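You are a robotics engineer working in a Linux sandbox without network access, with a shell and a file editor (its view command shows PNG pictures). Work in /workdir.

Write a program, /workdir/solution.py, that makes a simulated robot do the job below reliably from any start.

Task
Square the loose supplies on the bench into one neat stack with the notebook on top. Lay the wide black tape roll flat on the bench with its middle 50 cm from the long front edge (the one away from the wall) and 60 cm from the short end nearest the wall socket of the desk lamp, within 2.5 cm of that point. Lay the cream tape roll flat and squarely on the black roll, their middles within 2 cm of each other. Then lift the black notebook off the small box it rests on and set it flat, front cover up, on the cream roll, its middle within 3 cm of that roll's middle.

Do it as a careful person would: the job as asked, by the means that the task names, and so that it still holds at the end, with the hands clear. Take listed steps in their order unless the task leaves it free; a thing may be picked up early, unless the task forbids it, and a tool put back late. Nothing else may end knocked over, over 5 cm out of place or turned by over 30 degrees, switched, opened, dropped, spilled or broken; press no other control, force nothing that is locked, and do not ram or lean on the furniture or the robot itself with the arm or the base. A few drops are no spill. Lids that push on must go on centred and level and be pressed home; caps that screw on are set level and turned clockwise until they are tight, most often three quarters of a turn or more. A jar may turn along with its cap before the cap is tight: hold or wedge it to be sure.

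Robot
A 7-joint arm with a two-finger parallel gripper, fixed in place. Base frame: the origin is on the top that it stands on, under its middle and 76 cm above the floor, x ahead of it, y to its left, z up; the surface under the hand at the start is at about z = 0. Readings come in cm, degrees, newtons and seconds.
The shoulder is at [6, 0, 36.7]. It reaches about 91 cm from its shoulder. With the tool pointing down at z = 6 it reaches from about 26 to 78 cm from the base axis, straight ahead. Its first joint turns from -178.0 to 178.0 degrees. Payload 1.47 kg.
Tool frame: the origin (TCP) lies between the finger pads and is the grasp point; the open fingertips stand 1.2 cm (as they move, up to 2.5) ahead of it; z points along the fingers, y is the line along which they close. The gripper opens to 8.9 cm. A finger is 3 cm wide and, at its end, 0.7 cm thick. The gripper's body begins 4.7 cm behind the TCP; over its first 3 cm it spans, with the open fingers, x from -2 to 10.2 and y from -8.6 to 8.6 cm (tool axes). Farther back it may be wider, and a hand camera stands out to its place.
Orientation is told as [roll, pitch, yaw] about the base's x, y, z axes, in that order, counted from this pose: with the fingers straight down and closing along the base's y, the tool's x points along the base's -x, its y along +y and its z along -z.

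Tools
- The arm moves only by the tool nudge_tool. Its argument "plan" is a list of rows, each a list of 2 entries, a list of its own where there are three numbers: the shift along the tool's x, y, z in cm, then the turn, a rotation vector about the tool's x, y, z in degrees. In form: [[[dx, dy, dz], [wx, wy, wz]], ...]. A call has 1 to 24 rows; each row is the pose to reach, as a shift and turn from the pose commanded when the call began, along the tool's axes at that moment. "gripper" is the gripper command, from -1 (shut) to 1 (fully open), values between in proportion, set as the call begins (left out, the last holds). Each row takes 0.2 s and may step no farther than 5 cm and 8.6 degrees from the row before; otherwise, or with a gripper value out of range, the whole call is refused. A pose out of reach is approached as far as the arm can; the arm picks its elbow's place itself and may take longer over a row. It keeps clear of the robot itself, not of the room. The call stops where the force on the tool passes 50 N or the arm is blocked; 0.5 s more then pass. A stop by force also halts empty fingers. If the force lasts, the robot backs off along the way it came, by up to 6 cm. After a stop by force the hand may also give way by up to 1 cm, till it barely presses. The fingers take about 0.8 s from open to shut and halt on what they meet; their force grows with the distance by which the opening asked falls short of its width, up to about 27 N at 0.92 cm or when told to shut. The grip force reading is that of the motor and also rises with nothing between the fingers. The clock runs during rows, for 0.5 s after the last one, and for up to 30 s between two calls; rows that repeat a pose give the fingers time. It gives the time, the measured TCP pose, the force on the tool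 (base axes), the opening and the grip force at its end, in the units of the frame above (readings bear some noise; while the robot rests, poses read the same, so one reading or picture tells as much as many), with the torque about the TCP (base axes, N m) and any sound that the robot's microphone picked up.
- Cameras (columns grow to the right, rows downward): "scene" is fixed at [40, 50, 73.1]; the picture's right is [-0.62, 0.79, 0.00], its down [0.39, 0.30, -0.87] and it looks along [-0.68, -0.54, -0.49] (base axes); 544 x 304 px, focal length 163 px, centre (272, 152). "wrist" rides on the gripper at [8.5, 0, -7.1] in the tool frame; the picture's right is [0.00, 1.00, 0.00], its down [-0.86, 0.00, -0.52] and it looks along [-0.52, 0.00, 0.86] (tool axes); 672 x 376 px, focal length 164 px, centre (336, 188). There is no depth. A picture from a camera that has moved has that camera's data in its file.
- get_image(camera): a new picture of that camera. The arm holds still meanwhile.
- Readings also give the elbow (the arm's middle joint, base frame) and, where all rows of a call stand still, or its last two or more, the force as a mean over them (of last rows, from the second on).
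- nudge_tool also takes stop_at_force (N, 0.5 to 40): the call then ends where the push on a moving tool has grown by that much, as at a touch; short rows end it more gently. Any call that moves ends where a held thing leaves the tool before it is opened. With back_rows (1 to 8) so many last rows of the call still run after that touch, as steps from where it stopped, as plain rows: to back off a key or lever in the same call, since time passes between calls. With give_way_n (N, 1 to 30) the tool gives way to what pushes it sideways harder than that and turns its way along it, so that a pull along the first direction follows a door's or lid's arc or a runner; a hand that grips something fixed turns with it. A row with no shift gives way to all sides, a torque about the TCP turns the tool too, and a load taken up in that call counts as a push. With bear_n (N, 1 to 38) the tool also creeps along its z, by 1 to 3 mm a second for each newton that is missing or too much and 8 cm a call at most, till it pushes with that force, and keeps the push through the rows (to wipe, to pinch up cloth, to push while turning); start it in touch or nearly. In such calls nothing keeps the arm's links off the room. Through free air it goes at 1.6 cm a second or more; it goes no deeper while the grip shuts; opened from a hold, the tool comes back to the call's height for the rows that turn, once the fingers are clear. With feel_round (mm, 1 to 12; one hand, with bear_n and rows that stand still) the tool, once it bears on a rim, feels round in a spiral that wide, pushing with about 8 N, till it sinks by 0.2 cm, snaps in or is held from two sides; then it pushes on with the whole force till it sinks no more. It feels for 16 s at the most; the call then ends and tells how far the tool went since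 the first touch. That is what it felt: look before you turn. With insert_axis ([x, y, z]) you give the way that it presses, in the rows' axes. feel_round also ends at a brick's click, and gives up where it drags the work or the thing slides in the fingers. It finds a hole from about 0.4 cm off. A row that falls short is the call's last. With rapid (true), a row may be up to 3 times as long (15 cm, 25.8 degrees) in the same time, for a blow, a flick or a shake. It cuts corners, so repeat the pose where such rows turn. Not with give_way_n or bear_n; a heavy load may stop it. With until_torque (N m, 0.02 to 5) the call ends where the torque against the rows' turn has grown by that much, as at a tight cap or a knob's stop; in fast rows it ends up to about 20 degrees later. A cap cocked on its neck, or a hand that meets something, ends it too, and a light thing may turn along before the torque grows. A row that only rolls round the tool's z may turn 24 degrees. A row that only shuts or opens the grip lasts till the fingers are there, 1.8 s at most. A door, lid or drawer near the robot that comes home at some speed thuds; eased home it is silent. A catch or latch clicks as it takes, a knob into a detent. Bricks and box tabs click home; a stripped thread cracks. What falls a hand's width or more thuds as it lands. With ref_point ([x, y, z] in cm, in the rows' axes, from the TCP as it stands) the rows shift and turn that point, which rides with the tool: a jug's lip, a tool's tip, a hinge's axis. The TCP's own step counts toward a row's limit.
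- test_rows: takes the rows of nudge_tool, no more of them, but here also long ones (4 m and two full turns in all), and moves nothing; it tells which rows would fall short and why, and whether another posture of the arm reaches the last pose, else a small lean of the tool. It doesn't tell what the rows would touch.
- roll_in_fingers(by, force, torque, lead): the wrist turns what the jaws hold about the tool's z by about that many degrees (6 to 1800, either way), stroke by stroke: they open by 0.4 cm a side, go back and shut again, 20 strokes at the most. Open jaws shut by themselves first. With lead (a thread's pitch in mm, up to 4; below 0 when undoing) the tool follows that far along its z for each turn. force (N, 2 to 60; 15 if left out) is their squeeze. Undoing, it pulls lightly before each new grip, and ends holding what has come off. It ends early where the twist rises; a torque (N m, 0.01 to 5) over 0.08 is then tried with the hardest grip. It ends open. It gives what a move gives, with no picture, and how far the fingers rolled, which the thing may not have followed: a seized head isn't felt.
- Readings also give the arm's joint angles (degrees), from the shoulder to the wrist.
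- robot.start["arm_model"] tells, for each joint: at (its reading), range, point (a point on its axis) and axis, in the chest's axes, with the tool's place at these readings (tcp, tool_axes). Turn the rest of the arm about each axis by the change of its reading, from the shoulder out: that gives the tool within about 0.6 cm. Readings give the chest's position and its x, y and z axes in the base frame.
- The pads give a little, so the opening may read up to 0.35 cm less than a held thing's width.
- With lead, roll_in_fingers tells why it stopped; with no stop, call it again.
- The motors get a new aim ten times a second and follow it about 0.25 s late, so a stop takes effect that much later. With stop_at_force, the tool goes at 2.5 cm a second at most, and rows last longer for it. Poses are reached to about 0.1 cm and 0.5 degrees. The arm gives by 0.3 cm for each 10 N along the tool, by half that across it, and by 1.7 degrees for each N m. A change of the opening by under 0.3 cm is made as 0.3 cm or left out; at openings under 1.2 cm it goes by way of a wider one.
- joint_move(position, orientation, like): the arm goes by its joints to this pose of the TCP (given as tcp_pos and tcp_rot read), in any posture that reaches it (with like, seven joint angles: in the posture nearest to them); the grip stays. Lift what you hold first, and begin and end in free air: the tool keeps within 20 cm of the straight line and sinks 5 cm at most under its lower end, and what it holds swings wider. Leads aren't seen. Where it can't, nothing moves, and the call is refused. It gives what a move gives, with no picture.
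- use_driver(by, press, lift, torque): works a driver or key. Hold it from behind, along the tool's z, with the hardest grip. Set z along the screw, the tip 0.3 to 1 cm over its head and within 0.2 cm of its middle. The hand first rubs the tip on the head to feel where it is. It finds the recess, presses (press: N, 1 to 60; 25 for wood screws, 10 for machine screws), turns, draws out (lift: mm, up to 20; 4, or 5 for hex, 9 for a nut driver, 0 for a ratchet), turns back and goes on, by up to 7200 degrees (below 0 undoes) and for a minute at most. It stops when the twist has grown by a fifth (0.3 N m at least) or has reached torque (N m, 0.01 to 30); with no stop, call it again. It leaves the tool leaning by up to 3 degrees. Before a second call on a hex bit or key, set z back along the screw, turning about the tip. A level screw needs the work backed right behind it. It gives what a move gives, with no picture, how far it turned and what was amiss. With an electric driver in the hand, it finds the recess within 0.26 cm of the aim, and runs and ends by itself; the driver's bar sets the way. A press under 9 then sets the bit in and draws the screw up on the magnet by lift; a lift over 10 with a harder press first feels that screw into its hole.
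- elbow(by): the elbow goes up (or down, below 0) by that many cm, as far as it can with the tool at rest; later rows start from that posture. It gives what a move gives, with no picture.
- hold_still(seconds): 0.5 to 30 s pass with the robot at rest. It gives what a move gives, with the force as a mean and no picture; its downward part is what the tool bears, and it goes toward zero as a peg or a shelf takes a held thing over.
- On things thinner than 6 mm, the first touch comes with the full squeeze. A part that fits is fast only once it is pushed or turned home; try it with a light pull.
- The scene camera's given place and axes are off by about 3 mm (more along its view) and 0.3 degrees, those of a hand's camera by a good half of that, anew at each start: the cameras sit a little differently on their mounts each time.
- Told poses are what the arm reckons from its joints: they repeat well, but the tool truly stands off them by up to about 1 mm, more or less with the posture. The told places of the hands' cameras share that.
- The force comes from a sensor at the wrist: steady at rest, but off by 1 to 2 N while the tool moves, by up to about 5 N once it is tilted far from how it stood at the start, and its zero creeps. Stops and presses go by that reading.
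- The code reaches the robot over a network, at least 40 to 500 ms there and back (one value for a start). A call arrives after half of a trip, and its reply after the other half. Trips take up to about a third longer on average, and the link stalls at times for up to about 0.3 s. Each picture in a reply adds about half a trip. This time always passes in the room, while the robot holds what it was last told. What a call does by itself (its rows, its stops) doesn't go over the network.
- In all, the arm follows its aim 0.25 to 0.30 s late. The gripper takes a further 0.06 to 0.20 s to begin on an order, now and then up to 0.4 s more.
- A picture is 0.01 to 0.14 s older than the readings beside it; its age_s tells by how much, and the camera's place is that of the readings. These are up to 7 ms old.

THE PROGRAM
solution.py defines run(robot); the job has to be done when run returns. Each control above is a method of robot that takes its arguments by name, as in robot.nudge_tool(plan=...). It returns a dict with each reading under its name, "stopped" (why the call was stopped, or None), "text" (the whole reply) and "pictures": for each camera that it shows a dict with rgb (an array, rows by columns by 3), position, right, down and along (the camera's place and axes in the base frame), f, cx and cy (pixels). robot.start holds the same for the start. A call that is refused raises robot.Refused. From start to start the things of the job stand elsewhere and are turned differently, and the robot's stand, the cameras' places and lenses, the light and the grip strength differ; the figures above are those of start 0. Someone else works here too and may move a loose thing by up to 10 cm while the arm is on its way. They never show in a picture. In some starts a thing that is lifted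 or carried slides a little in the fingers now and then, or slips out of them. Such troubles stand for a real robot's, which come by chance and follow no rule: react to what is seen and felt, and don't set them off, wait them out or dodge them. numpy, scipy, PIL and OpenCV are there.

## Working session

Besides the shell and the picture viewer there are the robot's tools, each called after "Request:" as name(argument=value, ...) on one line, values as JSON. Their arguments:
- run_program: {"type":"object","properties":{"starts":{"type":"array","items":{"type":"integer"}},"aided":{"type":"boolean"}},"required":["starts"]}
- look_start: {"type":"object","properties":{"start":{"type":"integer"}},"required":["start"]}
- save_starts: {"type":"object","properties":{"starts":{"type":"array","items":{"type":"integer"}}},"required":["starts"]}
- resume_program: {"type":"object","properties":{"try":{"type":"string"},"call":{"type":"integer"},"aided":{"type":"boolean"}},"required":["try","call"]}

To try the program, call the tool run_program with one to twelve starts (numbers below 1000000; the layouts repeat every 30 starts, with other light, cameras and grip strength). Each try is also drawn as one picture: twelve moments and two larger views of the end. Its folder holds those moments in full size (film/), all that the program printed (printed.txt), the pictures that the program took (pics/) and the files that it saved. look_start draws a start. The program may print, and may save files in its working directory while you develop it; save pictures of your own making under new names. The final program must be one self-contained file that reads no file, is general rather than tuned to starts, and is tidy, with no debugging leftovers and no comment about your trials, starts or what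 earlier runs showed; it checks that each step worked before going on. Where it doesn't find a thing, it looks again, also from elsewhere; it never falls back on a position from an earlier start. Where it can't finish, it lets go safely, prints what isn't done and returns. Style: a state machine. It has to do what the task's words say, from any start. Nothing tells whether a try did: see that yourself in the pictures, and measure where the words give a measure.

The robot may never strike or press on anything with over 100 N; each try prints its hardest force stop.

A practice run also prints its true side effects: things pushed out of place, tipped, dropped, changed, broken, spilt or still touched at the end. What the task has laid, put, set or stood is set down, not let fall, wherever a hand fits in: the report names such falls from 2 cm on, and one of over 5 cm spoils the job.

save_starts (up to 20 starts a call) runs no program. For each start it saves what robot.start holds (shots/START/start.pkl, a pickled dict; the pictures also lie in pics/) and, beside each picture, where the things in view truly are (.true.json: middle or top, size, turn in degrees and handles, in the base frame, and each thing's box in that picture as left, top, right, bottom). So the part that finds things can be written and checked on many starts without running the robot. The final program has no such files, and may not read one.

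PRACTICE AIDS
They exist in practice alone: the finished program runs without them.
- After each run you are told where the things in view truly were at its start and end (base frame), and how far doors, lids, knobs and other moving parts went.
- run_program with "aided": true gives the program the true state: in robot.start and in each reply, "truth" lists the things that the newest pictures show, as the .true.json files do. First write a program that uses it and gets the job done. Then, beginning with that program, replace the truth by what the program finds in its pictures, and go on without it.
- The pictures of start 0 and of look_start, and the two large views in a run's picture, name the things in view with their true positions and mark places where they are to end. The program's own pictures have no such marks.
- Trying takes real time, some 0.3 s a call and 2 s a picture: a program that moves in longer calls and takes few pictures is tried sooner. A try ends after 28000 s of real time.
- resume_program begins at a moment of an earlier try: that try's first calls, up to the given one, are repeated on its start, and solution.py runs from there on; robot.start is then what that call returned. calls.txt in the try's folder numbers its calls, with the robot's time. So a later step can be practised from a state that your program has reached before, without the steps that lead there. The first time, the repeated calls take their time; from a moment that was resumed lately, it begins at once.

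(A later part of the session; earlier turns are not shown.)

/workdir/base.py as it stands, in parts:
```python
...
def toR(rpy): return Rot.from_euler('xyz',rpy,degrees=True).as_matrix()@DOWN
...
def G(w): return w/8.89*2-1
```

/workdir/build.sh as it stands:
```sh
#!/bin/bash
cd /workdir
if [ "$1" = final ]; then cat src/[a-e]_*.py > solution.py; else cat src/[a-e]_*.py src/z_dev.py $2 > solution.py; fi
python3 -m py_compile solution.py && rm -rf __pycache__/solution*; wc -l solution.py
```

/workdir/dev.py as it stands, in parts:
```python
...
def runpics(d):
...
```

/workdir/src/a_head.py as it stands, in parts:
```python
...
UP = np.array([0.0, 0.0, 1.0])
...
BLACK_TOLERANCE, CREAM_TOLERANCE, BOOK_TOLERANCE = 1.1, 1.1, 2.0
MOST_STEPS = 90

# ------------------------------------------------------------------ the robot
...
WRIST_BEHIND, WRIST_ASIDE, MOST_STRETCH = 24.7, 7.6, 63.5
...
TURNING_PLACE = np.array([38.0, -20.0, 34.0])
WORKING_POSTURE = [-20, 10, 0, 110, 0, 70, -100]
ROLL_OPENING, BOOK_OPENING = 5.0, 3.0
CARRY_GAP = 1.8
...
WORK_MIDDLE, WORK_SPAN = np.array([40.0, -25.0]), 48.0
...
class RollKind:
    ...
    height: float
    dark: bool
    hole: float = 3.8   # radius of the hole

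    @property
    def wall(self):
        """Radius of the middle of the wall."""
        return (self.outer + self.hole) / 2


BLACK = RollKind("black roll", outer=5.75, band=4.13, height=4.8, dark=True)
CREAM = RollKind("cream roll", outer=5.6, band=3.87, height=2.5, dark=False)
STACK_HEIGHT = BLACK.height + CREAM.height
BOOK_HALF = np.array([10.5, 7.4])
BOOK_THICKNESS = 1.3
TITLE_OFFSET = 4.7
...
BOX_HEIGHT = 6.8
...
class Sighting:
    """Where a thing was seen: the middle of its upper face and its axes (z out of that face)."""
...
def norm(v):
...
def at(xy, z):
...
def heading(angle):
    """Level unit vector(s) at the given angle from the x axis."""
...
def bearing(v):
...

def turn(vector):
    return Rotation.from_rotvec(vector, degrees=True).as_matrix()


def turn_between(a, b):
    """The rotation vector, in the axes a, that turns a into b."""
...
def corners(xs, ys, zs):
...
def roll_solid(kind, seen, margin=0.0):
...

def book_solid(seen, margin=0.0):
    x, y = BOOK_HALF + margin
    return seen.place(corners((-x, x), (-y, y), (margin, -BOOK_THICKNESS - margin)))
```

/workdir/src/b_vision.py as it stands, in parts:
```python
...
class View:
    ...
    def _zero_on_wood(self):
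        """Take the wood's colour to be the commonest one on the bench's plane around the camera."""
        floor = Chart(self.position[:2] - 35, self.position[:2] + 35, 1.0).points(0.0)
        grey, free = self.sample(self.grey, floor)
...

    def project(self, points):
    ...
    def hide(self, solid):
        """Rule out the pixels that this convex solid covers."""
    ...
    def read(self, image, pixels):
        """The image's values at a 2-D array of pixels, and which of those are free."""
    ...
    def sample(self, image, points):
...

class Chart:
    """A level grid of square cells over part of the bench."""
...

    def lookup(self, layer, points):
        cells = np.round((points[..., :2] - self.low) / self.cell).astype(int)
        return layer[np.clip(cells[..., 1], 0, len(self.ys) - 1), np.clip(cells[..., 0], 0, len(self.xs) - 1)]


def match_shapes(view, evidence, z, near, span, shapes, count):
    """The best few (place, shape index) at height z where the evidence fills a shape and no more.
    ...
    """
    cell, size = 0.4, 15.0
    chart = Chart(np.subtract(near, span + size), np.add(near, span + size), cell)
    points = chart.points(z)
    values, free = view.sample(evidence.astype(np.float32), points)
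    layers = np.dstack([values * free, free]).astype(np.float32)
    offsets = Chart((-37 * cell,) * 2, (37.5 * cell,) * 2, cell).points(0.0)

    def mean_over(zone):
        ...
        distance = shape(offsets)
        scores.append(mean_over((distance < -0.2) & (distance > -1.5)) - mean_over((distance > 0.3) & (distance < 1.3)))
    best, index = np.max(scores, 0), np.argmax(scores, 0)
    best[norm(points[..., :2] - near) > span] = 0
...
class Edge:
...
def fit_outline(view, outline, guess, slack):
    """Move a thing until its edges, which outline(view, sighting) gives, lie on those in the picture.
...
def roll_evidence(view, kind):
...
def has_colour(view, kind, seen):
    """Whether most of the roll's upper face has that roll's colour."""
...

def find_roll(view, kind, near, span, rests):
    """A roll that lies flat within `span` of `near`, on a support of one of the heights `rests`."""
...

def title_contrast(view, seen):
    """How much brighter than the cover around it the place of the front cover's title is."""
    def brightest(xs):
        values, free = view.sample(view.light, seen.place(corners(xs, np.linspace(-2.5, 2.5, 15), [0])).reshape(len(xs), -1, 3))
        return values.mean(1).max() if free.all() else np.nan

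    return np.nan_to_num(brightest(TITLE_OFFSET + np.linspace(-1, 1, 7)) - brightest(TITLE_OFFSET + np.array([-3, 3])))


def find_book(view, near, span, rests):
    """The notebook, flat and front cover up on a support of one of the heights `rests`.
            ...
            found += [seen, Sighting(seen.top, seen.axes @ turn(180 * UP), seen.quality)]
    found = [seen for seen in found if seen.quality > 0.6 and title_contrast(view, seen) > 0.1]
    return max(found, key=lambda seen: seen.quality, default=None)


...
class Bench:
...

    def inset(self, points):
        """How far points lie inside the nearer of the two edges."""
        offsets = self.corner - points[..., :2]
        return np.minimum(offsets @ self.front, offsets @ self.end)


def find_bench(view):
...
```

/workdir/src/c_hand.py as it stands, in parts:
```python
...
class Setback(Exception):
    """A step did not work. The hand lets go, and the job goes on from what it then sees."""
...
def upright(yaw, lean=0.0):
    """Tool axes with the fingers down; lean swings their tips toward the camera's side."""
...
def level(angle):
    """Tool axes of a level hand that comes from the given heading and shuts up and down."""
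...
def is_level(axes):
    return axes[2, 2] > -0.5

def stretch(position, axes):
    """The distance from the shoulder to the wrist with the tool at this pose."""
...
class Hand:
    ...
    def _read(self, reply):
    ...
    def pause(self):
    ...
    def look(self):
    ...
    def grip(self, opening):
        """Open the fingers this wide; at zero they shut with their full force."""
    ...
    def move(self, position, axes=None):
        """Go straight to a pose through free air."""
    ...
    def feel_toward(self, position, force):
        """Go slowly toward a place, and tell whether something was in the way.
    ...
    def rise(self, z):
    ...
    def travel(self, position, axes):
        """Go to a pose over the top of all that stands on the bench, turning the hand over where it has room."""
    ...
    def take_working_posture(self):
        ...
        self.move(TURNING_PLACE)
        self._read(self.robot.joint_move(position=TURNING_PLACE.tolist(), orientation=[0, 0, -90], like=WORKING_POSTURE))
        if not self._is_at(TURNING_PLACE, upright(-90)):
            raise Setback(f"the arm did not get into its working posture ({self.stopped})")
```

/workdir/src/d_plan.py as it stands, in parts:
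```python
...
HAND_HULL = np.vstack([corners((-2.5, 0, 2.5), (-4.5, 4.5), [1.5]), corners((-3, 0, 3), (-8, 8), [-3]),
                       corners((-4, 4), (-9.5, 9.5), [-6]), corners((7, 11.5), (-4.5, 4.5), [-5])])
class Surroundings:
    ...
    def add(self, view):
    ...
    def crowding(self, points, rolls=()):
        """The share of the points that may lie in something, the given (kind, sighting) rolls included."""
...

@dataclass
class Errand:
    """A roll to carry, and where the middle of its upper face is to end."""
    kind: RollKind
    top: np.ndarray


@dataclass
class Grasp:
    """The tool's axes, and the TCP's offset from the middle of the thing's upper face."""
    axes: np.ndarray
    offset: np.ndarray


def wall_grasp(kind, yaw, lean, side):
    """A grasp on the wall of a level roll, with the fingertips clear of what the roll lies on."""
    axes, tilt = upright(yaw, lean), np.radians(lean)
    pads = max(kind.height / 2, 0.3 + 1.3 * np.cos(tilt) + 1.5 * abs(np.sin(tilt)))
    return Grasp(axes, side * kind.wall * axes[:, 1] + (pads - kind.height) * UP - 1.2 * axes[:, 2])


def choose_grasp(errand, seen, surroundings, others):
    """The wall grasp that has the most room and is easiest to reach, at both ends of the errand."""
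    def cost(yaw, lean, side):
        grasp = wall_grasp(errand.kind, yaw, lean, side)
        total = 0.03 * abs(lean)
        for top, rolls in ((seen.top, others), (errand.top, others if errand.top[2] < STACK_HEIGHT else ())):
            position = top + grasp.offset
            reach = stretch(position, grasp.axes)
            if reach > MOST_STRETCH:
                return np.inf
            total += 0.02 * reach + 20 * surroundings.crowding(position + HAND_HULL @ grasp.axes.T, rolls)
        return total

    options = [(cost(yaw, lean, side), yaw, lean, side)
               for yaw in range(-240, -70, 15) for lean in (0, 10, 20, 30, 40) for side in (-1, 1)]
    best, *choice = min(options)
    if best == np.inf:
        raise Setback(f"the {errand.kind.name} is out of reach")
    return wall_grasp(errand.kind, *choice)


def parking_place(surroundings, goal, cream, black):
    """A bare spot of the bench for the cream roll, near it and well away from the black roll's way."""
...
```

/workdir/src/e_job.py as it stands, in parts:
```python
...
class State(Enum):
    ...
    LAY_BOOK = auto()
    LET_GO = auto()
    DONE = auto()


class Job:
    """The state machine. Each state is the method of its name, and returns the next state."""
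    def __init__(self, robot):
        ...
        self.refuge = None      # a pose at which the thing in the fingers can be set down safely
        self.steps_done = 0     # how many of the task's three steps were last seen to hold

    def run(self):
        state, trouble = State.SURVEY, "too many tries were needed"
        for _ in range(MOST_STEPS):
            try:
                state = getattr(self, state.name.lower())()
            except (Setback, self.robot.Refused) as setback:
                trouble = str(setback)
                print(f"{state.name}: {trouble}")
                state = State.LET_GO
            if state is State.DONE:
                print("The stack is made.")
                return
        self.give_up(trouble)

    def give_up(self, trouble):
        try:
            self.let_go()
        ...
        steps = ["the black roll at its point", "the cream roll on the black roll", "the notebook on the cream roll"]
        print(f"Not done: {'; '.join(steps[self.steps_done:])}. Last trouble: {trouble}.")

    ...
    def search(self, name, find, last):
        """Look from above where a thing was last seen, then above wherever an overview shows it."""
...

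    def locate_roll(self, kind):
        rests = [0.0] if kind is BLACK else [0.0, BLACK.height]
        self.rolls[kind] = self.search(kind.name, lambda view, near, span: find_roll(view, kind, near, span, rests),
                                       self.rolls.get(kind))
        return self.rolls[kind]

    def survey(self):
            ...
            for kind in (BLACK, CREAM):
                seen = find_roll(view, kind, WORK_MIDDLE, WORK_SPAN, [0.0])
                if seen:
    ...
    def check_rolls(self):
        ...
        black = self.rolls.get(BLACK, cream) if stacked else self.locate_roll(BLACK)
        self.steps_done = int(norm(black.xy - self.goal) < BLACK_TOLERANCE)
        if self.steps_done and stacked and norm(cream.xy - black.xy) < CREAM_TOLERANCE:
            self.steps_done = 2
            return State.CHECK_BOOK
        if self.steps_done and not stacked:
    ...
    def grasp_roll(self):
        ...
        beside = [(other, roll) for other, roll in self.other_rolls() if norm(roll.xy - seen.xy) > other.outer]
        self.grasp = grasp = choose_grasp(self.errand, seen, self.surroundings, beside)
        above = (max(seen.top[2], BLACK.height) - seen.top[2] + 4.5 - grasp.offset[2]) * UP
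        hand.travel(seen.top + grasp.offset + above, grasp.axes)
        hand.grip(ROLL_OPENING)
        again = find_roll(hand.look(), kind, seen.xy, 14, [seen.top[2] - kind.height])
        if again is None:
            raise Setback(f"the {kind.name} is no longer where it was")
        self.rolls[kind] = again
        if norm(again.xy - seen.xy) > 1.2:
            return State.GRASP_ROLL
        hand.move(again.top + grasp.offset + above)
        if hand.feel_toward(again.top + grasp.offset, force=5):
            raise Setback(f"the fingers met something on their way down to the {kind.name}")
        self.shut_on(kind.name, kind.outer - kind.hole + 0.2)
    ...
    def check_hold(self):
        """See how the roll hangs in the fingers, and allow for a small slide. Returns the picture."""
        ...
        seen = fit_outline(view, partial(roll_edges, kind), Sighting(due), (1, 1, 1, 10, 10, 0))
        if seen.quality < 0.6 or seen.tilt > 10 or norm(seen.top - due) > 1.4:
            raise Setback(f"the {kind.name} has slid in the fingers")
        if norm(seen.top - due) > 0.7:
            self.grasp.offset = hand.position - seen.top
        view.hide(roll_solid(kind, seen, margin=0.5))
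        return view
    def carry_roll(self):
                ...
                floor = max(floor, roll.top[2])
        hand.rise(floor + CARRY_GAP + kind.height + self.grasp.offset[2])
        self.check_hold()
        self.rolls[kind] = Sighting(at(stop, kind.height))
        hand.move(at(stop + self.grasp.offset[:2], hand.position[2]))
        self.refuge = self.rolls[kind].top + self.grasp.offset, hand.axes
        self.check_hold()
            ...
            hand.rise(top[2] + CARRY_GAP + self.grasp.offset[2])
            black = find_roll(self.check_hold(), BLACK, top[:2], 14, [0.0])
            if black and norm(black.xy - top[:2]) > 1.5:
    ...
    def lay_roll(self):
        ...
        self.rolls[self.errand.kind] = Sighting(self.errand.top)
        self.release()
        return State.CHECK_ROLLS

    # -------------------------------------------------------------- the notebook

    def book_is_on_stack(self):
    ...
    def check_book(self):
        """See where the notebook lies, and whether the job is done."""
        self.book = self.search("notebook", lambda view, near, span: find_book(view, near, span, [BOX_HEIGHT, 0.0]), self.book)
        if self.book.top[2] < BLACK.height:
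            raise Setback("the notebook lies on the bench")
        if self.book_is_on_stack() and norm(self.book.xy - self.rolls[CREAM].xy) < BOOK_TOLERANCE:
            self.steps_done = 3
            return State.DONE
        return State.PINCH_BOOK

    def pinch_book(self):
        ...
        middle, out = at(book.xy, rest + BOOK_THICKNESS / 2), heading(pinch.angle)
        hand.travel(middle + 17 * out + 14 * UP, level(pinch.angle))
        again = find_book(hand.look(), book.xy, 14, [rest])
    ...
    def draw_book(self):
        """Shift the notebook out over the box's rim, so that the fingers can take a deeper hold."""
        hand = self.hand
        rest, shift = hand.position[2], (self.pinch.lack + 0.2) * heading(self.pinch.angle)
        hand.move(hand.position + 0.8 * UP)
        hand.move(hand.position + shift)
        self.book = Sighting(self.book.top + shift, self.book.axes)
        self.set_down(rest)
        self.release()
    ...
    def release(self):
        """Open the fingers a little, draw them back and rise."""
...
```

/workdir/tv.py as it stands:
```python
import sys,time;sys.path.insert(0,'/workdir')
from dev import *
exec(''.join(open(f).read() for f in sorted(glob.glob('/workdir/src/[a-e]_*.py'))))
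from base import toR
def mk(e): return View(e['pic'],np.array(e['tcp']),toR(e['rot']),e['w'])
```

```bash
cd /workdir && python3 - <<'E'
import re
p='src/b_vision.py';s=open(p).read()
a=s.index('def find_roll(');b=s.index('def title_contrast')
s=s[:a]+'''def ring_places(view, kind, z, near, span):
    def ring(points):
        return np.maximum(norm(points) - kind.outer, kind.band - norm(points))

    return [place for place, _ in match_shapes(view, roll_evidence(view, kind), z, near, span, [ring], 3)]


def flat_rolls(view, kind, near, span):
    """Fits of a roll that lies flat. Its height is left loose while fitting, as the camera's is not exact."""
    for rest in kind.rests:
        z = rest + kind.height
        for place in ring_places(view, kind, z, near, span):
            seen = fit_outline(view, partial(roll_edges, kind), Sighting(place), (2, 2, 0.1, 0, 0, 0))
            if abs(seen.top[2] - z) < 2 and has_colour(view, kind, seen):
                yield Sighting(at(seen.xy, z), seen.axes, seen.quality)


def leaning_rolls(view, kind, near, span):
    """Fits of a roll that leans on something, with its lowest point on the bench."""
    def height(tilt):
        return kind.outer * np.sin(np.radians(tilt)) + kind.height * np.cos(np.radians(tilt))

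    for place in ring_places(view, kind, height(33), near, span):
        for hinge in heading(np.arange(0, 360, 45)):
            seen = fit_outline(view, partial(roll_edges, kind), Sighting(place, turn(33 * hinge)), (2, 2, 1, 15, 15, 0))
            if 12 < seen.tilt < 55 and abs(seen.top[2] - height(seen.tilt)) < 1.5 and has_colour(view, kind, seen):
                yield Sighting(at(seen.xy, height(seen.tilt)), seen.axes, seen.quality - 0.1)


def best_of(sightings, least):
    return max((seen for seen in sightings if seen.quality > least), key=lambda seen: seen.quality, default=None)


def find_roll(view, kind, near, span):
    """The roll of this kind within `span` of `near`, or None."""
    flat = list(flat_rolls(view, kind, near, span))
    return best_of(flat, 0.85) or best_of(flat + list(leaning_rolls(view, kind, near, span)), 0.65)


'''+s[b:]
open(p,'w').write(s)
p='src/a_head.py';s=open(p).read()
s=s.replace('''    dark: bool
''','''    dark: bool
    rests: tuple        # heights of what it may lie on
''').replace('height=4.8, dark=True)','height=4.8, dark=True, rests=(0.0,))').replace('height=2.5, dark=False)','height=2.5, dark=False, rests=(0.0, BLACK.height))')
open(p,'w').write(s)
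E
cat > t_lean.py <<'E'
from tv import *
from multiprocessing import Pool
def one(d):
    out=[]
    for j,e in enumerate(runpics(d)):
        T=e['T'].get('masking tape');B=e['T'].get('duct tape')
        if not T or T['tilt']<10: continue
        v=mk(e);c=np.array(T['centre']);u=heading(bearing(c-B['centre']));t=np.radians(T['tilt']);n=u*np.sin(t)+UP*np.cos(t);top=c+1.25*n
        t0=time.time();s=find_roll(v,CREAM,WORK_MIDDLE,WORK_SPAN);t0=time.time()-t0
        fl=max([x.quality for x in flat_rolls(v,CREAM,WORK_MIDDLE,WORK_SPAN)],default=0)
        b=find_roll(v,BLACK,WORK_MIDDLE,WORK_SPAN)
        out.append(f"{d[5:]} #{j} tilt {T['tilt']} flatq {fl:.2f} "+(f"q {s.quality:.2f} err {np.round(s.top-top,1)} tilt {s.tilt:.0f} ang {np.degrees(np.arccos(s.axes[:,2]@n)):.0f}" if s else 'None')+f' {t0:.1f}s B '+(f"q {b.quality:.2f} t{b.tilt:.0f} e{norm(b.xy-B['centre'][:2]):.1f}" if b else 'None'))
    return out
if __name__=='__main__':
    ds=sum([sorted(glob.glob(f'runs/{a}_start*')) for a in sys.argv[1:]],[])
    print('\n'.join(sum(Pool(4).map(one,ds),[])))
E
nproc; python3 t_lean.py 012
```

```text
2
012_start60 #13 tilt 40 flatq 0.27 q 0.88 err [ 0.1 -0.1 -0. ] tilt 41 ang 1 0.8s B q 0.79 t0 e0.1
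012_start60 #14 tilt 40 flatq 0.65 q 0.87 err [ 0.3 -0.1  0. ] tilt 41 ang 1 1.0s B q 0.74 t0 e0.0
012_start60 #15 tilt 40 flatq 0.29 q 0.87 err [ 0.2  0.2 -0. ] tilt 40 ang 1 1.7s B q 0.83 t0 e0.1
012_start60 #16 tilt 40 flatq 0.72 q 0.89 err [0.2 0.5 0. ] tilt 41 ang 2 1.7s B q 0.70 t0 e0.3
012_start60 #17 tilt 40 flatq 0.41 q 0.88 err [ 0.2  1.1 -0.1] tilt 39 ang 1 0.8s B None
012_start61 #13 tilt 36 flatq 0.35 q 0.89 err [-0.1  0.   0.1] tilt 36 ang 0 1.4s B q 0.77 t0 e0.2
012_start61 #14 tilt 36 flatq 0.00 q 0.88 err [0.1 0.  0.1] tilt 36 ang 0 1.1s B q 0.77 t0 e0.3
012_start61 #15 tilt 36 flatq 0.39 q 0.89 err [0.  0.2 0.1] tilt 36 ang 0 1.7s B q 0.82 t0 e0.1
012_start61 #16 tilt 36 flatq 0.80 q 0.90 err [0.2 0.2 0.1] tilt 36 ang 1 1.7s B q 0.73 t0 e0.1
012_start61 #17 tilt 36 flatq 0.71 q 0.90 err [0.4 0.8 0. ] tilt 35 ang 1 1.8s B None
012_start63 #13 tilt 35 flatq 0.35 q 0.89 err [-0.3 -0.3  0. ] tilt 35 ang 1 1.6s B q 0.77 t0 e0.1
012_start63 #14 tilt 35 flatq 0.57 q 0.87 err [-0.1 -0.3  0.1] tilt 36 ang 1 1.7s B q 0.76 t0 e0.4
012_start63 #15 tilt 35 flatq 0.00 q 0.89 err [-0.2 -0.1  0.1] tilt 35 ang 1 1.7s B q 0.75 t0 e0.3
012_start63 #16 tilt 35 flatq 0.79 q 0.90 err [-0.1  0.2  0. ] tilt 35 ang 0 2.1s B q 0.71 t0 e0.2
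012_start63 #17 tilt 35 flatq 0.64 q 0.88 err [0.  0.6 0.1] tilt 36 ang 2 1.0s B None
012_start64 #13 tilt 36 flatq 0.32 q 0.89 err [-0.2  0.1  0.1] tilt 36 ang 0 1.6s B q 0.71 t0 e0.1
012_start64 #14 tilt 36 flatq 0.58 q 0.85 err [-0.  -0.   0.1] tilt 36 ang 1 1.9s B q 0.67 t0 e0.4
012_start64 #15 tilt 36 flatq 0.44 q 0.89 err [-0.1  0.3  0.1] tilt 36 ang 0 1.6s B q 0.78 t0 e0.1
012_start64 #16 tilt 36 flatq 0.60 q 0.88 err [-0.4  0.2  0.1] tilt 35 ang 1 1.9s B q 0.75 t0 e0.2
012_start64 #17 tilt 36 flatq 0.44 q 0.90 err [-0.1  1.3  0.2] tilt 37 ang 1 0.8s B q 0.76 t0 e0.2
012_start65 #14 tilt 37 flatq 0.40 q 0.88 err [ 0.  -0.3  0.1] tilt 37 ang 0 2.1s B q 0.74 t0 e0.1
012_start65 #15 tilt 37 flatq 0.57 q 0.88 err [ 0.1 -0.2  0.1] tilt 38 ang 1 1.4s B q 0.73 t0 e0.1
012_start65 #16 tilt 37 flatq 0.20 q 0.87 err [ 0.1 -0.1  0.1] tilt 38 ang 1 1.5s B q 0.75 t0 e0.3
012_start65 #17 tilt 37 flatq 0.76 q 0.89 err [0.1 0.1 0.1] tilt 37 ang 0 1.5s B q 0.70 t0 e0.2
012_start65 #18 tilt 37 flatq 0.71 q 0.90 err [0.2 0.6 0.1] tilt 38 ang 2 0.9s B q 0.70 t0 e0.3
012_start66 #16 tilt 38 flatq 0.28 q 0.88 err [-0.1 -0.1  0.1] tilt 38 ang 0 0.6s B q 0.76 t0 e0.1
012_start66 #17 tilt 38 flatq 0.52 q 0.87 err [ 0.1 -0.   0.2] tilt 40 ang 2 0.8s B q 0.74 t0 e0.2
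012_start66 #18 tilt 38 flatq 0.43 q 0.88 err [0.  0.1 0.2] tilt 39 ang 1 0.5s B q 0.72 t0 e0.2
012_start66 #19 tilt 38 flatq 0.78 q 0.89 err [0.1 0.  0.2] tilt 39 ang 1 0.8s B q 0.70 t0 e0.2
012_start66 #20 tilt 38 flatq 0.69 q 0.90 err [0.5 0.9 0.3] tilt 41 ang 4 1.0s B None
012_start67 #13 tilt 34 flatq 0.38 q 0.89 err [-0.2  0.2  0.1] tilt 34 ang 0 1.3s B q 0.79 t0 e0.1
012_start67 #14 tilt 34 flatq 0.45 q 0.88 err [-0.  -0.   0.1] tilt 35 ang 1 1.1s B q 0.77 t0 e0.1
012_start67 #15 tilt 34 flatq 0.42 q 0.89 err [0.  0.3 0.1] tilt 34 ang 0 1.0s B q 0.84 t0 e0.1
012_start67 #16 tilt 34 flatq 0.73 q 0.90 err [0.3 0.1 0.1] tilt 34 ang 1 1.2s B q 0.70 t0 e0.5
012_start67 #17 tilt 34 flatq 0.66 q 0.85 err [ 0.5  0.3 -0.2] tilt 29 ang 5 0.9s B q 0.73 t0 e0.4
```

```bash
cd /workdir && sed -i 's/return best_of(flat, 0.85) or/return best_of(flat, 0.9) or/' src/b_vision.py && cat > t_roll2.py <<'E'
from tv import *
from multiprocessing import Pool
from collections import defaultdict
cv2.setNumThreads(1)
def one(d):
    out=[]
    for j,e in enumerate(runpics(d)[:22]):
        if toR(e['rot'])[2,2]>-.5 or e['w']<2.6: continue
        for k,n in ((BLACK,'duct tape'),(CREAM,'masking tape')):
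            v=mk(e);T=e['T'].get(n)
            if not T or T['tilt']>8: continue
            c=np.array(T['centre'])+[0,0,k.height/2]
            if any(o!=n and norm(np.array(t['centre'])[:2]-c[:2])<9 and t['centre'][2]>c[2]-1 for o,t in e['T'].items() if o in('masking tape','notebook')): continue
            dist=norm(c[:2]-v.position[:2]);h=v.position[2]-c[2]
            if dist>h*1.6+4: continue
            cat='far' if h>30 else 'above' if dist<6 and h>18 else 'hover' if dist<12 and h<18 else 'aside'
            if cat=='aside' and j%2: continue
            near,span=(WORK_MIDDLE,WORK_SPAN) if cat=='far' else (c[:2],25)
            s=find_roll(v,k,near,span)
            f=None
            if cat in('far','above'):
                v.hide(roll_solid(k,Sighting(c),.7));f=find_roll(v,k,near,span)
            out.append((k.name,cat,d[5:],j,s and s.quality,s and norm(s.top-c),s and s.tilt,f and (round(f.quality,2),f.top.round(0).tolist(),round(f.tilt))))
    return out
if __name__=='__main__':
    ds=sum([sorted(glob.glob(f'runs/{a}_start*')) for a in sys.argv[1:]],[])
    R=sum(Pool(2).map(one,ds),[]);G=defaultdict(list)
    for r in R:G[r[:2]].append(r)
    for k in sorted(G):
        g=G[k];ok=[r for r in g if r[4]];q=np.array([r[4] for r in ok]);er=np.array([r[5] for r in ok])
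        print(k,len(g),'miss',[r[2:4] for r in g if not r[4]][:4],len(g)-len(ok),'q',np.round(np.percentile(q,[0,5,50]),2),'err',np.round(np.percentile(er,[50,95,100]),2),'lean',[(r[2:4],round(r[6])) for r in ok if r[6]>1][:6])
    print('false',[(r[0][:1],r[1],r[2],r[3],r[7]) for r in R if r[7]])
E
time python3 t_roll2.py 007 008 009 010 011 012 2>&1 | sed 's/np.float64//g' | cut -c1-2500
```

```text
('black roll', 'above') 82 miss [] 0 q [1. 1. 1.] err [0.16 0.31 0.37] lean []
('black roll', 'aside') 86 miss [('008_start12', 12), ('008_start2', 2), ('009_start36', 2), ('009_start38', 2)] 18 q [0.73 0.87 0.98] err [0.18 0.39 0.84] lean []
('black roll', 'far') 97 miss [] 0 q [0.91 0.93 0.99] err [0.21 0.39 0.49] lean []
('black roll', 'hover') 48 miss [] 0 q [0.98 0.98 1.  ] err [0.21 0.38 0.74] lean []
('cream roll', 'above') 107 miss [] 0 q [0.92 0.97 1.  ] err [0.18 0.37 0.45] lean []
('cream roll', 'aside') 98 miss [('007_start0', 2), ('007_start1', 2), ('007_start3', 2), ('007_start7', 2)] 4 q [0.85 0.89 0.99] err [0.31 0.87 1.09] lean []
('cream roll', 'far') 110 miss [('008_start12', 1), ('008_start2', 1), ('011_start1', 2), ('011_start1', 4)] 12 q [0.74 0.88 1.  ] err [0.22 0.41 3.52] lean [(('010_start51', 1), 37)]
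('cream roll', 'hover') 56 miss [] 0 q [0.98 0.98 0.99] err [0.18 0.4  0.43] lean []
false [('c', 'far', '007_start4', 0, ((0.72), [-0.0, -49.0, 5.0], 29)), ('c', 'far', '008_start4', 0, ((0.74), [-1.0, -49.0, 5.0], 29)), ('c', 'far', '009_start41', 0, ((0.7), [-2.0, -49.0, 5.0], 28)), ('c', 'far', '011_start12', 4, ((0.85), [-3.0, -46.0, 5.0], 24)), ('c', 'far', '011_start12', 11, ((0.86), [-3.0, -47.0, 5.0], 24)), ('c', 'far', '012_start64', 0, ((0.68), [-0.0, -48.0, 5.0], 30))]
real	2m2.394s
user	3m46.625s
sys	0m7.625s
```

```bash
cd /workdir && python3 - <<'E'
from tv import *
ims=[]
for d,j,pt in (('011_start12',4,[-3,-46,5]),('010_start51',1,None),('008_start12',1,None),('011_start1',2,None)):
    e=runpics('runs/'+d)[j];v=mk(e);im=e['pic']['rgb'].copy()
    p=pt or e['T']['masking tape']['centre'];cv2.circle(im,tuple(np.int32(v.project(np.array(p,float)))),35,(255,0,0),1);ims.append(im)
Image.fromarray(np.vstack([np.hstack(ims[:2]),np.hstack(ims[2:])])).save('pics/o1.png')
E
```

```text
(no output)
```

View /workdir/pics/o1.png

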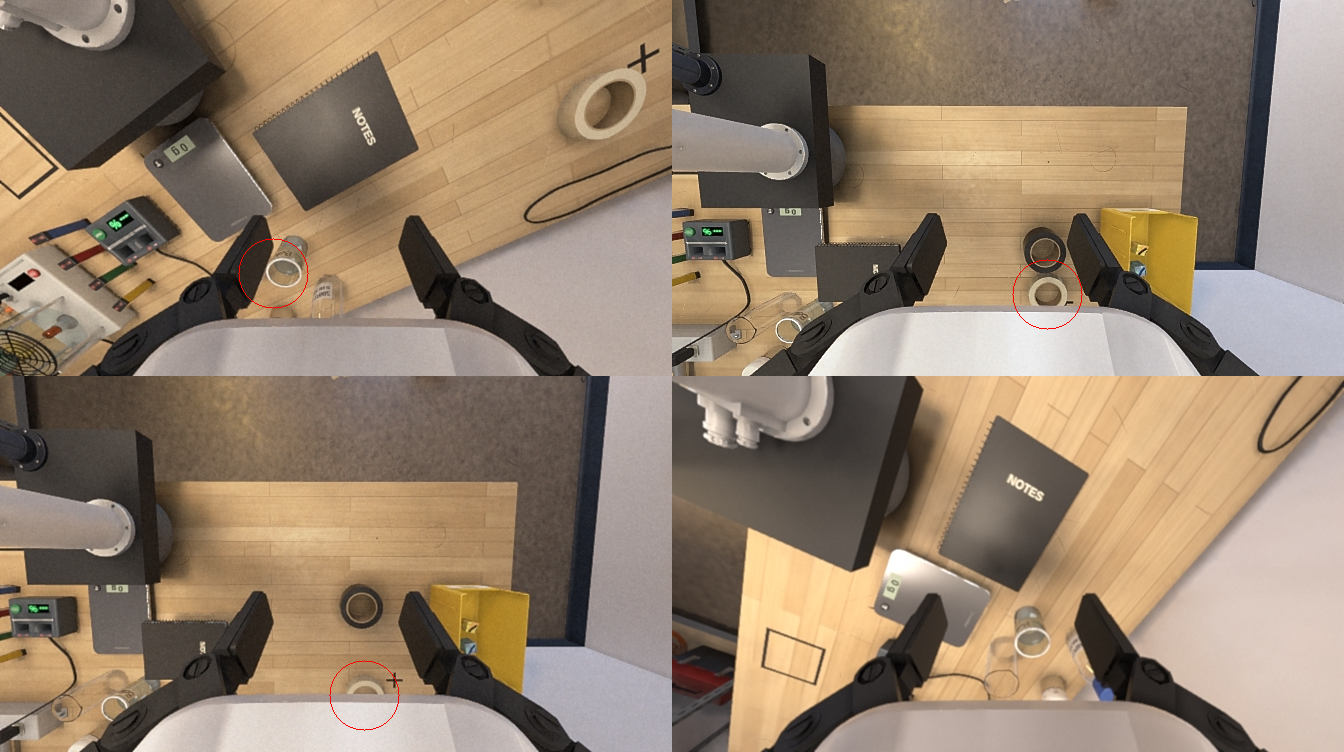

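```bash
cd /workdir && python3 - <<'E'
def sub(p,*pairs):
    s=open(p).read()
    for a,b in pairs:
        assert s.count(a)==1,(p,a,s.count(a))
        s=s.replace(a,b)
    open(p,'w').write(s)
sub('src/a_head.py',
('MOST_STEPS = 90\n','MOST_STEPS, MOST_SETBACKS = 120, 12\n'),
('''

def book_solid(seen, margin=0.0):
    x, y = BOOK_HALF + margin
    return seen.place(corners((-x, x), (-y, y), (margin, -BOOK_THICKNESS - margin)))
''',''),
('''    @property
    def tilt(self):
        return np.degrees(np.arccos(np.clip(self.axes[2, 2], -1, 1)))
''','''    @property
    def tilt(self):
        return slant(self.axes[:, 2])
'''),
('''def turn(vector):''','''def slant(v):
    """The angle between a unit vector and the vertical."""
    return np.degrees(np.arccos(np.clip(v[2], -1, 1)))


def turn(vector):'''))
sub('src/b_vision.py',
('''
    def lookup(self, layer, points):
        cells = np.round((points[..., :2] - self.low) / self.cell).astype(int)
        return layer[np.clip(cells[..., 1], 0, len(self.ys) - 1), np.clip(cells[..., 0], 0, len(self.xs) - 1)]
''',''),
('''
    def inset(self, points):
        """How far points lie inside the nearer of the two edges."""
        offsets = self.corner - points[..., :2]
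        return np.minimum(offsets @ self.front, offsets @ self.end)
''',''),
('''def find_roll(view, kind, near, span):
    """The roll of this kind within `span` of `near`, or None."""
    flat = list(flat_rolls(view, kind, near, span))
    return best_of(flat, 0.9) or best_of(flat + list(leaning_rolls(view, kind, near, span)), 0.65)
''','''def find_roll(view, kind, near, span, prop=None):
    """The roll of this kind: flat within `span` of `near`, or leaning on the sighted roll `prop`."""
    fits = list(flat_rolls(view, kind, near, span))
    if prop and not best_of(fits, 0.9):
        fits += leaning_rolls(view, kind, prop)
    return best_of(fits, 0.65)
'''),
('''def leaning_rolls(view, kind, near, span):
    """Fits of a roll that leans on something, with its lowest point on the bench."""''','''def leaning_rolls(view, kind, prop):
    """Fits of a roll that leans on another, with its lowest point on the bench. They count for less."""'''),
('ring_places(view, kind, height(33), near, span)','ring_places(view, kind, height(33), prop.xy, 14)'),
('''    found = [seen for seen in found if seen.quality > 0.6 and title_contrast(view, seen) > 0.1]
    return max(found, key=lambda seen: seen.quality, default=None)
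''','''    return best_of((seen for seen in found if title_contrast(view, seen) > 0.1), 0.6)
'''),
('''        values, free = view.sample(view.light, seen.place(corners(xs, np.linspace(-2.5, 2.5, 15), [0])).reshape(len(xs), -1, 3))
        return values.mean(1).max() if free.all() else np.nan

    return np.nan_to_num(brightest(TITLE_OFFSET + np.linspace(-1, 1, 7)) - brightest(TITLE_OFFSET + np.array([-3, 3])))
''','''        lines = corners(TITLE_OFFSET + np.array(xs), np.linspace(-2.5, 2.5, 15), [0]).reshape(len(xs), -1, 3)
        values, free = view.sample(view.light, seen.place(lines))
        return values.mean(1).max() if free.all() else np.nan

    return np.nan_to_num(brightest(np.linspace(-1, 1, 7)) - brightest([-3, 3]))
'''))
s=open('src/b_vision.py').read()
a=s.index('class Chart:');b=s.index('def match_shapes')
s=s[:a]+'''def level_grid(middle, half, cell, z):
    """Rows and columns of points that cover a level square."""
    steps = cell * np.arange(-round(half / cell), round(half / cell) + 1)
    x, y = np.meshgrid(middle[0] + steps, middle[1] + steps)
    return np.stack([x, y, np.full_like(x, z)], -1)


'''+s[b:]
open('src/b_vision.py','w').write(s)
sub('src/b_vision.py',
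('Chart(self.position[:2] - 35, self.position[:2] + 35, 1.0).points(0.0)','level_grid(self.position, 35, 1.0, 0.0)'),
('''    chart = Chart(np.subtract(near, span + size), np.add(near, span + size), cell)
    points = chart.points(z)
''','''    points, offsets = level_grid(near, span + size, cell, z), level_grid((0, 0), size, cell, 0.0)
'''),
('''    offsets = Chart((-37 * cell,) * 2, (37.5 * cell,) * 2, cell).points(0.0)
''',''),
('cell, size = 0.4, 15.0','cell, size = 0.4, 14.8'),
('''        scores.append(mean_over((distance < -0.2) & (distance > -1.5)) - mean_over((distance > 0.3) & (distance < 1.3)))
''','''        inside, outside = (distance < -0.2) & (distance > -1.5), (distance > 0.3) & (distance < 1.3)
        scores.append(mean_over(inside) - mean_over(outside))
'''),
('''            seen = fit_outline(view, partial(roll_edges, kind), Sighting(place, turn(33 * hinge)), (2, 2, 1, 15, 15, 0))
''','''            guess = Sighting(place, turn(33 * hinge))
            seen = fit_outline(view, partial(roll_edges, kind), guess, (2, 2, 1, 15, 15, 0))
'''))
s=open('src/d_plan.py').read()
a=s.index('@dataclass\nclass Grasp');b=s.index('def parking_place')
s=s[:a]+'''@dataclass
class Grasp:
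    """The tool's axes, and the TCP's offset from the middle of the upper face, with the thing level."""
    axes: np.ndarray
    offset: np.ndarray

    def pose(self, seen):
        return seen.place(self.offset), seen.axes @ self.axes

    def is_like(self, other):
        return norm(self.offset - other.offset) < 3 and norm(turn_between(self.axes, other.axes)) < 35


def wall_grasp(kind, yaw, lean, side):
    """A grasp on a roll's wall, with the fingertips clear of what the roll lies on."""
    axes, tilt = upright(yaw, lean), np.radians(lean)
    pads = max(kind.height / 2, 0.3 + 1.3 * np.cos(tilt) + 1.5 * abs(np.sin(tilt)))
    return Grasp(axes, side * kind.wall * axes[:, 1] + (pads - kind.height) * UP - 1.2 * axes[:, 2])


def choose_grasp(errand, seen, surroundings, others, failed):
    """The wall grasp with the most room and the easiest reach at both ends of the errand.

    Grasps like those that have failed count for less.
    """
    ends = (seen, others), (Sighting(errand.top), others if errand.top[2] < STACK_HEIGHT else ())

    def cost(grasp):
        total = 0.3 * sum(grasp.is_like(other) for other in failed)
        for roll, obstacles in ends:
            position, axes = grasp.pose(roll)
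            reach, lean = stretch(position, axes), slant(-axes[:, 2])
            if reach > MOST_STRETCH or lean > 45:
                return np.inf
            total += 0.02 * reach + 0.015 * lean + 20 * surroundings.crowding(position + HAND_HULL @ axes.T, obstacles)
        return total

    leans = range(-20 if seen.tilt > 10 else 0, 41, 10)
    best = min((wall_grasp(errand.kind, yaw, lean, side)
                for yaw in range(-240, -70, 15) for lean in leans for side in (-1, 1)), key=cost)
    if cost(best) == np.inf:
        raise Setback(f"the {errand.kind.name} is out of reach")
    return best


'''+s[b:]
open('src/d_plan.py','w').write(s)
sub('src/c_hand.py',
('''        self._read(self.robot.joint_move(position=TURNING_PLACE.tolist(), orientation=[0, 0, -90], like=WORKING_POSTURE))
''','''        self._read(self.robot.joint_move(position=TURNING_PLACE.tolist(), orientation=[0, 0, -90],
                                         like=WORKING_POSTURE))
'''),
('return axes[2, 2] > -0.5','return slant(-axes[:, 2]) > 60'))
sub('src/e_job.py',
('''    LET_GO = auto()
    DONE = auto()
''','''    LET_GO = auto()
    DONE = auto()
    GIVEN_UP = auto()
'''),
('''        self.steps_done = 0     # how many of the task's three steps were last seen to hold
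''','''        self.steps_done = 0     # how many of the task's three steps were last seen to hold
        self.in_doubt = False   # whether something has gone wrong since the rolls were last seen
        self.setbacks = 0
        self.failed_grasps = []
'''),
('''        state, trouble = State.SURVEY, "too many tries were needed"
        for _ in range(MOST_STEPS):
            try:
                state = getattr(self, state.name.lower())()
            except (Setback, self.robot.Refused) as setback:
                trouble = str(setback)
                print(f"{state.name}: {trouble}")
                state = State.LET_GO
            if state is State.DONE:
                print("The stack is made.")
                return
        self.give_up(trouble)

    def give_up(self, trouble):
''','''        state = State.SURVEY
        for _ in range(MOST_STEPS):
            try:
                state = getattr(self, state.name.lower())()
            except (Setback, self.robot.Refused) as setback:
                print(f"{state.name}: {setback}")
                self.setbacks += 1
                state = State.LET_GO if self.setbacks <= MOST_SETBACKS else State.GIVEN_UP
            if state in (State.DONE, State.GIVEN_UP):
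                break
        if state is State.DONE:
            print("The stack is made.")
        else:
            self.give_up()

    def give_up(self):
'''),
('''[self.steps_done:])}. Last trouble: {trouble}.")''','''[self.steps_done:])}.")'''),
('''    def locate_roll(self, kind):
        rests = [0.0] if kind is BLACK else [0.0, BLACK.height]
        self.rolls[kind] = self.search(kind.name, lambda view, near, span: find_roll(view, kind, near, span, rests),
                                       self.rolls.get(kind))
        return self.rolls[kind]
''','''    def spot_roll(self, kind, view, near, span):
        return find_roll(view, kind, near, span, prop=self.rolls.get(CREAM if kind is BLACK else BLACK))

    def locate_roll(self, kind):
        self.rolls[kind] = self.search(kind.name, partial(self.spot_roll, kind), self.rolls.get(kind))
        return self.rolls[kind]
'''),
('find_roll(view, kind, WORK_MIDDLE, WORK_SPAN, [0.0])','find_roll(view, kind, WORK_MIDDLE, WORK_SPAN)'),
('''        self.steps_done = int(norm(black.xy - self.goal) < BLACK_TOLERANCE)
''','''        self.in_doubt = False
        self.steps_done = int(black.tilt < 10 and norm(black.xy - self.goal) < BLACK_TOLERANCE)
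'''),
('''        self.grasp = grasp = choose_grasp(self.errand, seen, self.surroundings, beside)
        above = (max(seen.top[2], BLACK.height) - seen.top[2] + 4.5 - grasp.offset[2]) * UP
        hand.travel(seen.top + grasp.offset + above, grasp.axes)
        hand.grip(ROLL_OPENING)
        again = find_roll(hand.look(), kind, seen.xy, 14, [seen.top[2] - kind.height])
        if again is None:
            raise Setback(f"the {kind.name} is no longer where it was")
        self.rolls[kind] = again
        if norm(again.xy - seen.xy) > 1.2:
            return State.GRASP_ROLL
        hand.move(again.top + grasp.offset + above)
        if hand.feel_toward(again.top + grasp.offset, force=5):
''','''        self.grasp = grasp = choose_grasp(self.errand, seen, self.surroundings, beside, self.failed_grasps)
        position, axes = grasp.pose(seen)
        above = (max(BLACK.height - seen.top[2], 0) + 4.5 - grasp.offset[2]) * seen.axes[:, 2]
        hand.travel(position + above, axes)
        hand.grip(ROLL_OPENING)
        again = self.spot_roll(kind, hand.look(), seen.xy, 14)
        if again is None:
            raise Setback(f"the {kind.name} is no longer where it was")
        self.rolls[kind] = again
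        if norm(again.top - seen.top) > 1.2 or abs(again.tilt - seen.tilt) > 10:
            return State.GRASP_ROLL
        position, axes = grasp.pose(again)
        hand.move(position + above, axes)
        if hand.feel_toward(position, force=5):
'''),
('''        if seen.quality < 0.6 or seen.tilt > 10 or norm(seen.top - due) > 1.4:
            raise Setback(f"the {kind.name} has slid in the fingers")
        if norm(seen.top - due) > 0.7:
            self.grasp.offset = hand.position - seen.top
''','''        if seen.quality < 0.6 or seen.tilt > 10 or np.abs(seen.top - due).max() > 1.3:
            raise Setback(f"the {kind.name} has slid in the fingers")
        if norm(seen.xy - due[:2]) > 0.7:
            self.grasp.offset[:2] = hand.position[:2] - seen.xy
'''),
('''        hand.rise(floor + CARRY_GAP + kind.height + self.grasp.offset[2])
        self.check_hold()
''','''        hand.rise(floor + CARRY_GAP + kind.height + self.grasp.offset[2])
        if start.tilt > 10:
            hand.move(hand.position, self.grasp.axes)
        self.check_hold()
'''),
('find_roll(self.check_hold(), BLACK, top[:2], 14, [0.0])','find_roll(self.check_hold(), BLACK, top[:2], 14)'),
('''        self.release()
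        return State.CHECK_ROLLS

''','''        self.release()
        self.errand, self.failed_grasps = None, []
        return State.CHECK_ROLLS

'''),
('''        self.book = self.search("notebook", lambda view, near, span: find_book(view, near, span, [BOX_HEIGHT, 0.0]), self.book)
        if self.book.top[2] < BLACK.height:
            raise Setback("the notebook lies on the bench")
        if self.book_is_on_stack() and norm(self.book.xy - self.rolls[CREAM].xy) < BOOK_TOLERANCE:
            self.steps_done = 3
            return State.DONE
        return State.PINCH_BOOK
''','''        self.book = self.search("notebook", partial(find_book, rests=[BOX_HEIGHT, 0.0]), self.book)
        if self.book.top[2] < BLACK.height:
            print("The notebook lies flat on the bench, where the fingers cannot get under it.")
            return State.GIVEN_UP
        if not self.book_is_on_stack():
            return State.CHECK_ROLLS if self.in_doubt else State.PINCH_BOOK
        return State.DONE if norm(self.book.xy - self.rolls[CREAM].xy) < BOOK_TOLERANCE else State.PINCH_BOOK
'''),
('hand.travel(middle + 17 * out + 14 * UP, level(pinch.angle))','hand.travel(middle + 17 * out + (14 + 3 * (self.setbacks % 3)) * UP, level(pinch.angle))'),
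('''        hand = self.hand
        hand.pause()
''','''        hand = self.hand
        self.in_doubt = True
        if self.errand and self.grasp:
            self.failed_grasps.append(self.grasp)
        hand.pause()
'''),
('''        if self.steps_done and stacked and norm(cream.xy - black.xy) < CREAM_TOLERANCE:
            self.steps_done = 2
''','''        if self.steps_done and stacked and norm(cream.xy - black.xy) < CREAM_TOLERANCE:
            self.steps_done, self.errand = 2, None
'''))
E
cat > src/x_drop.py <<'E'

_lay=Job.lay_roll;_done=[]
def _drop(self):
    if self.errand.kind is BLACK or _done: return _lay(self)
    _done.append(1)
    hand=self.hand;rng=np.random.default_rng()
    u=heading(bearing(self.refuge[0]-hand.position)+rng.uniform(-40,40));d=rng.uniform(3.5,10.5);print('d',d)
    hand.move(hand.position+d*u);hand.grip(3.2);hand.pause()
    raise Setback('test drop')
Job.lay_roll=_drop
_pinch=Job.pinch_book
Job.pinch_book=lambda self: State.DONE
E
./build.sh dev src/x_drop.py; python3 -m pyflakes solution.py 2>&1 | head; awk 'length>120' src/[a-e]*.py
```

```text
1116 solution.py
python3.13: No module named pyflakes
```

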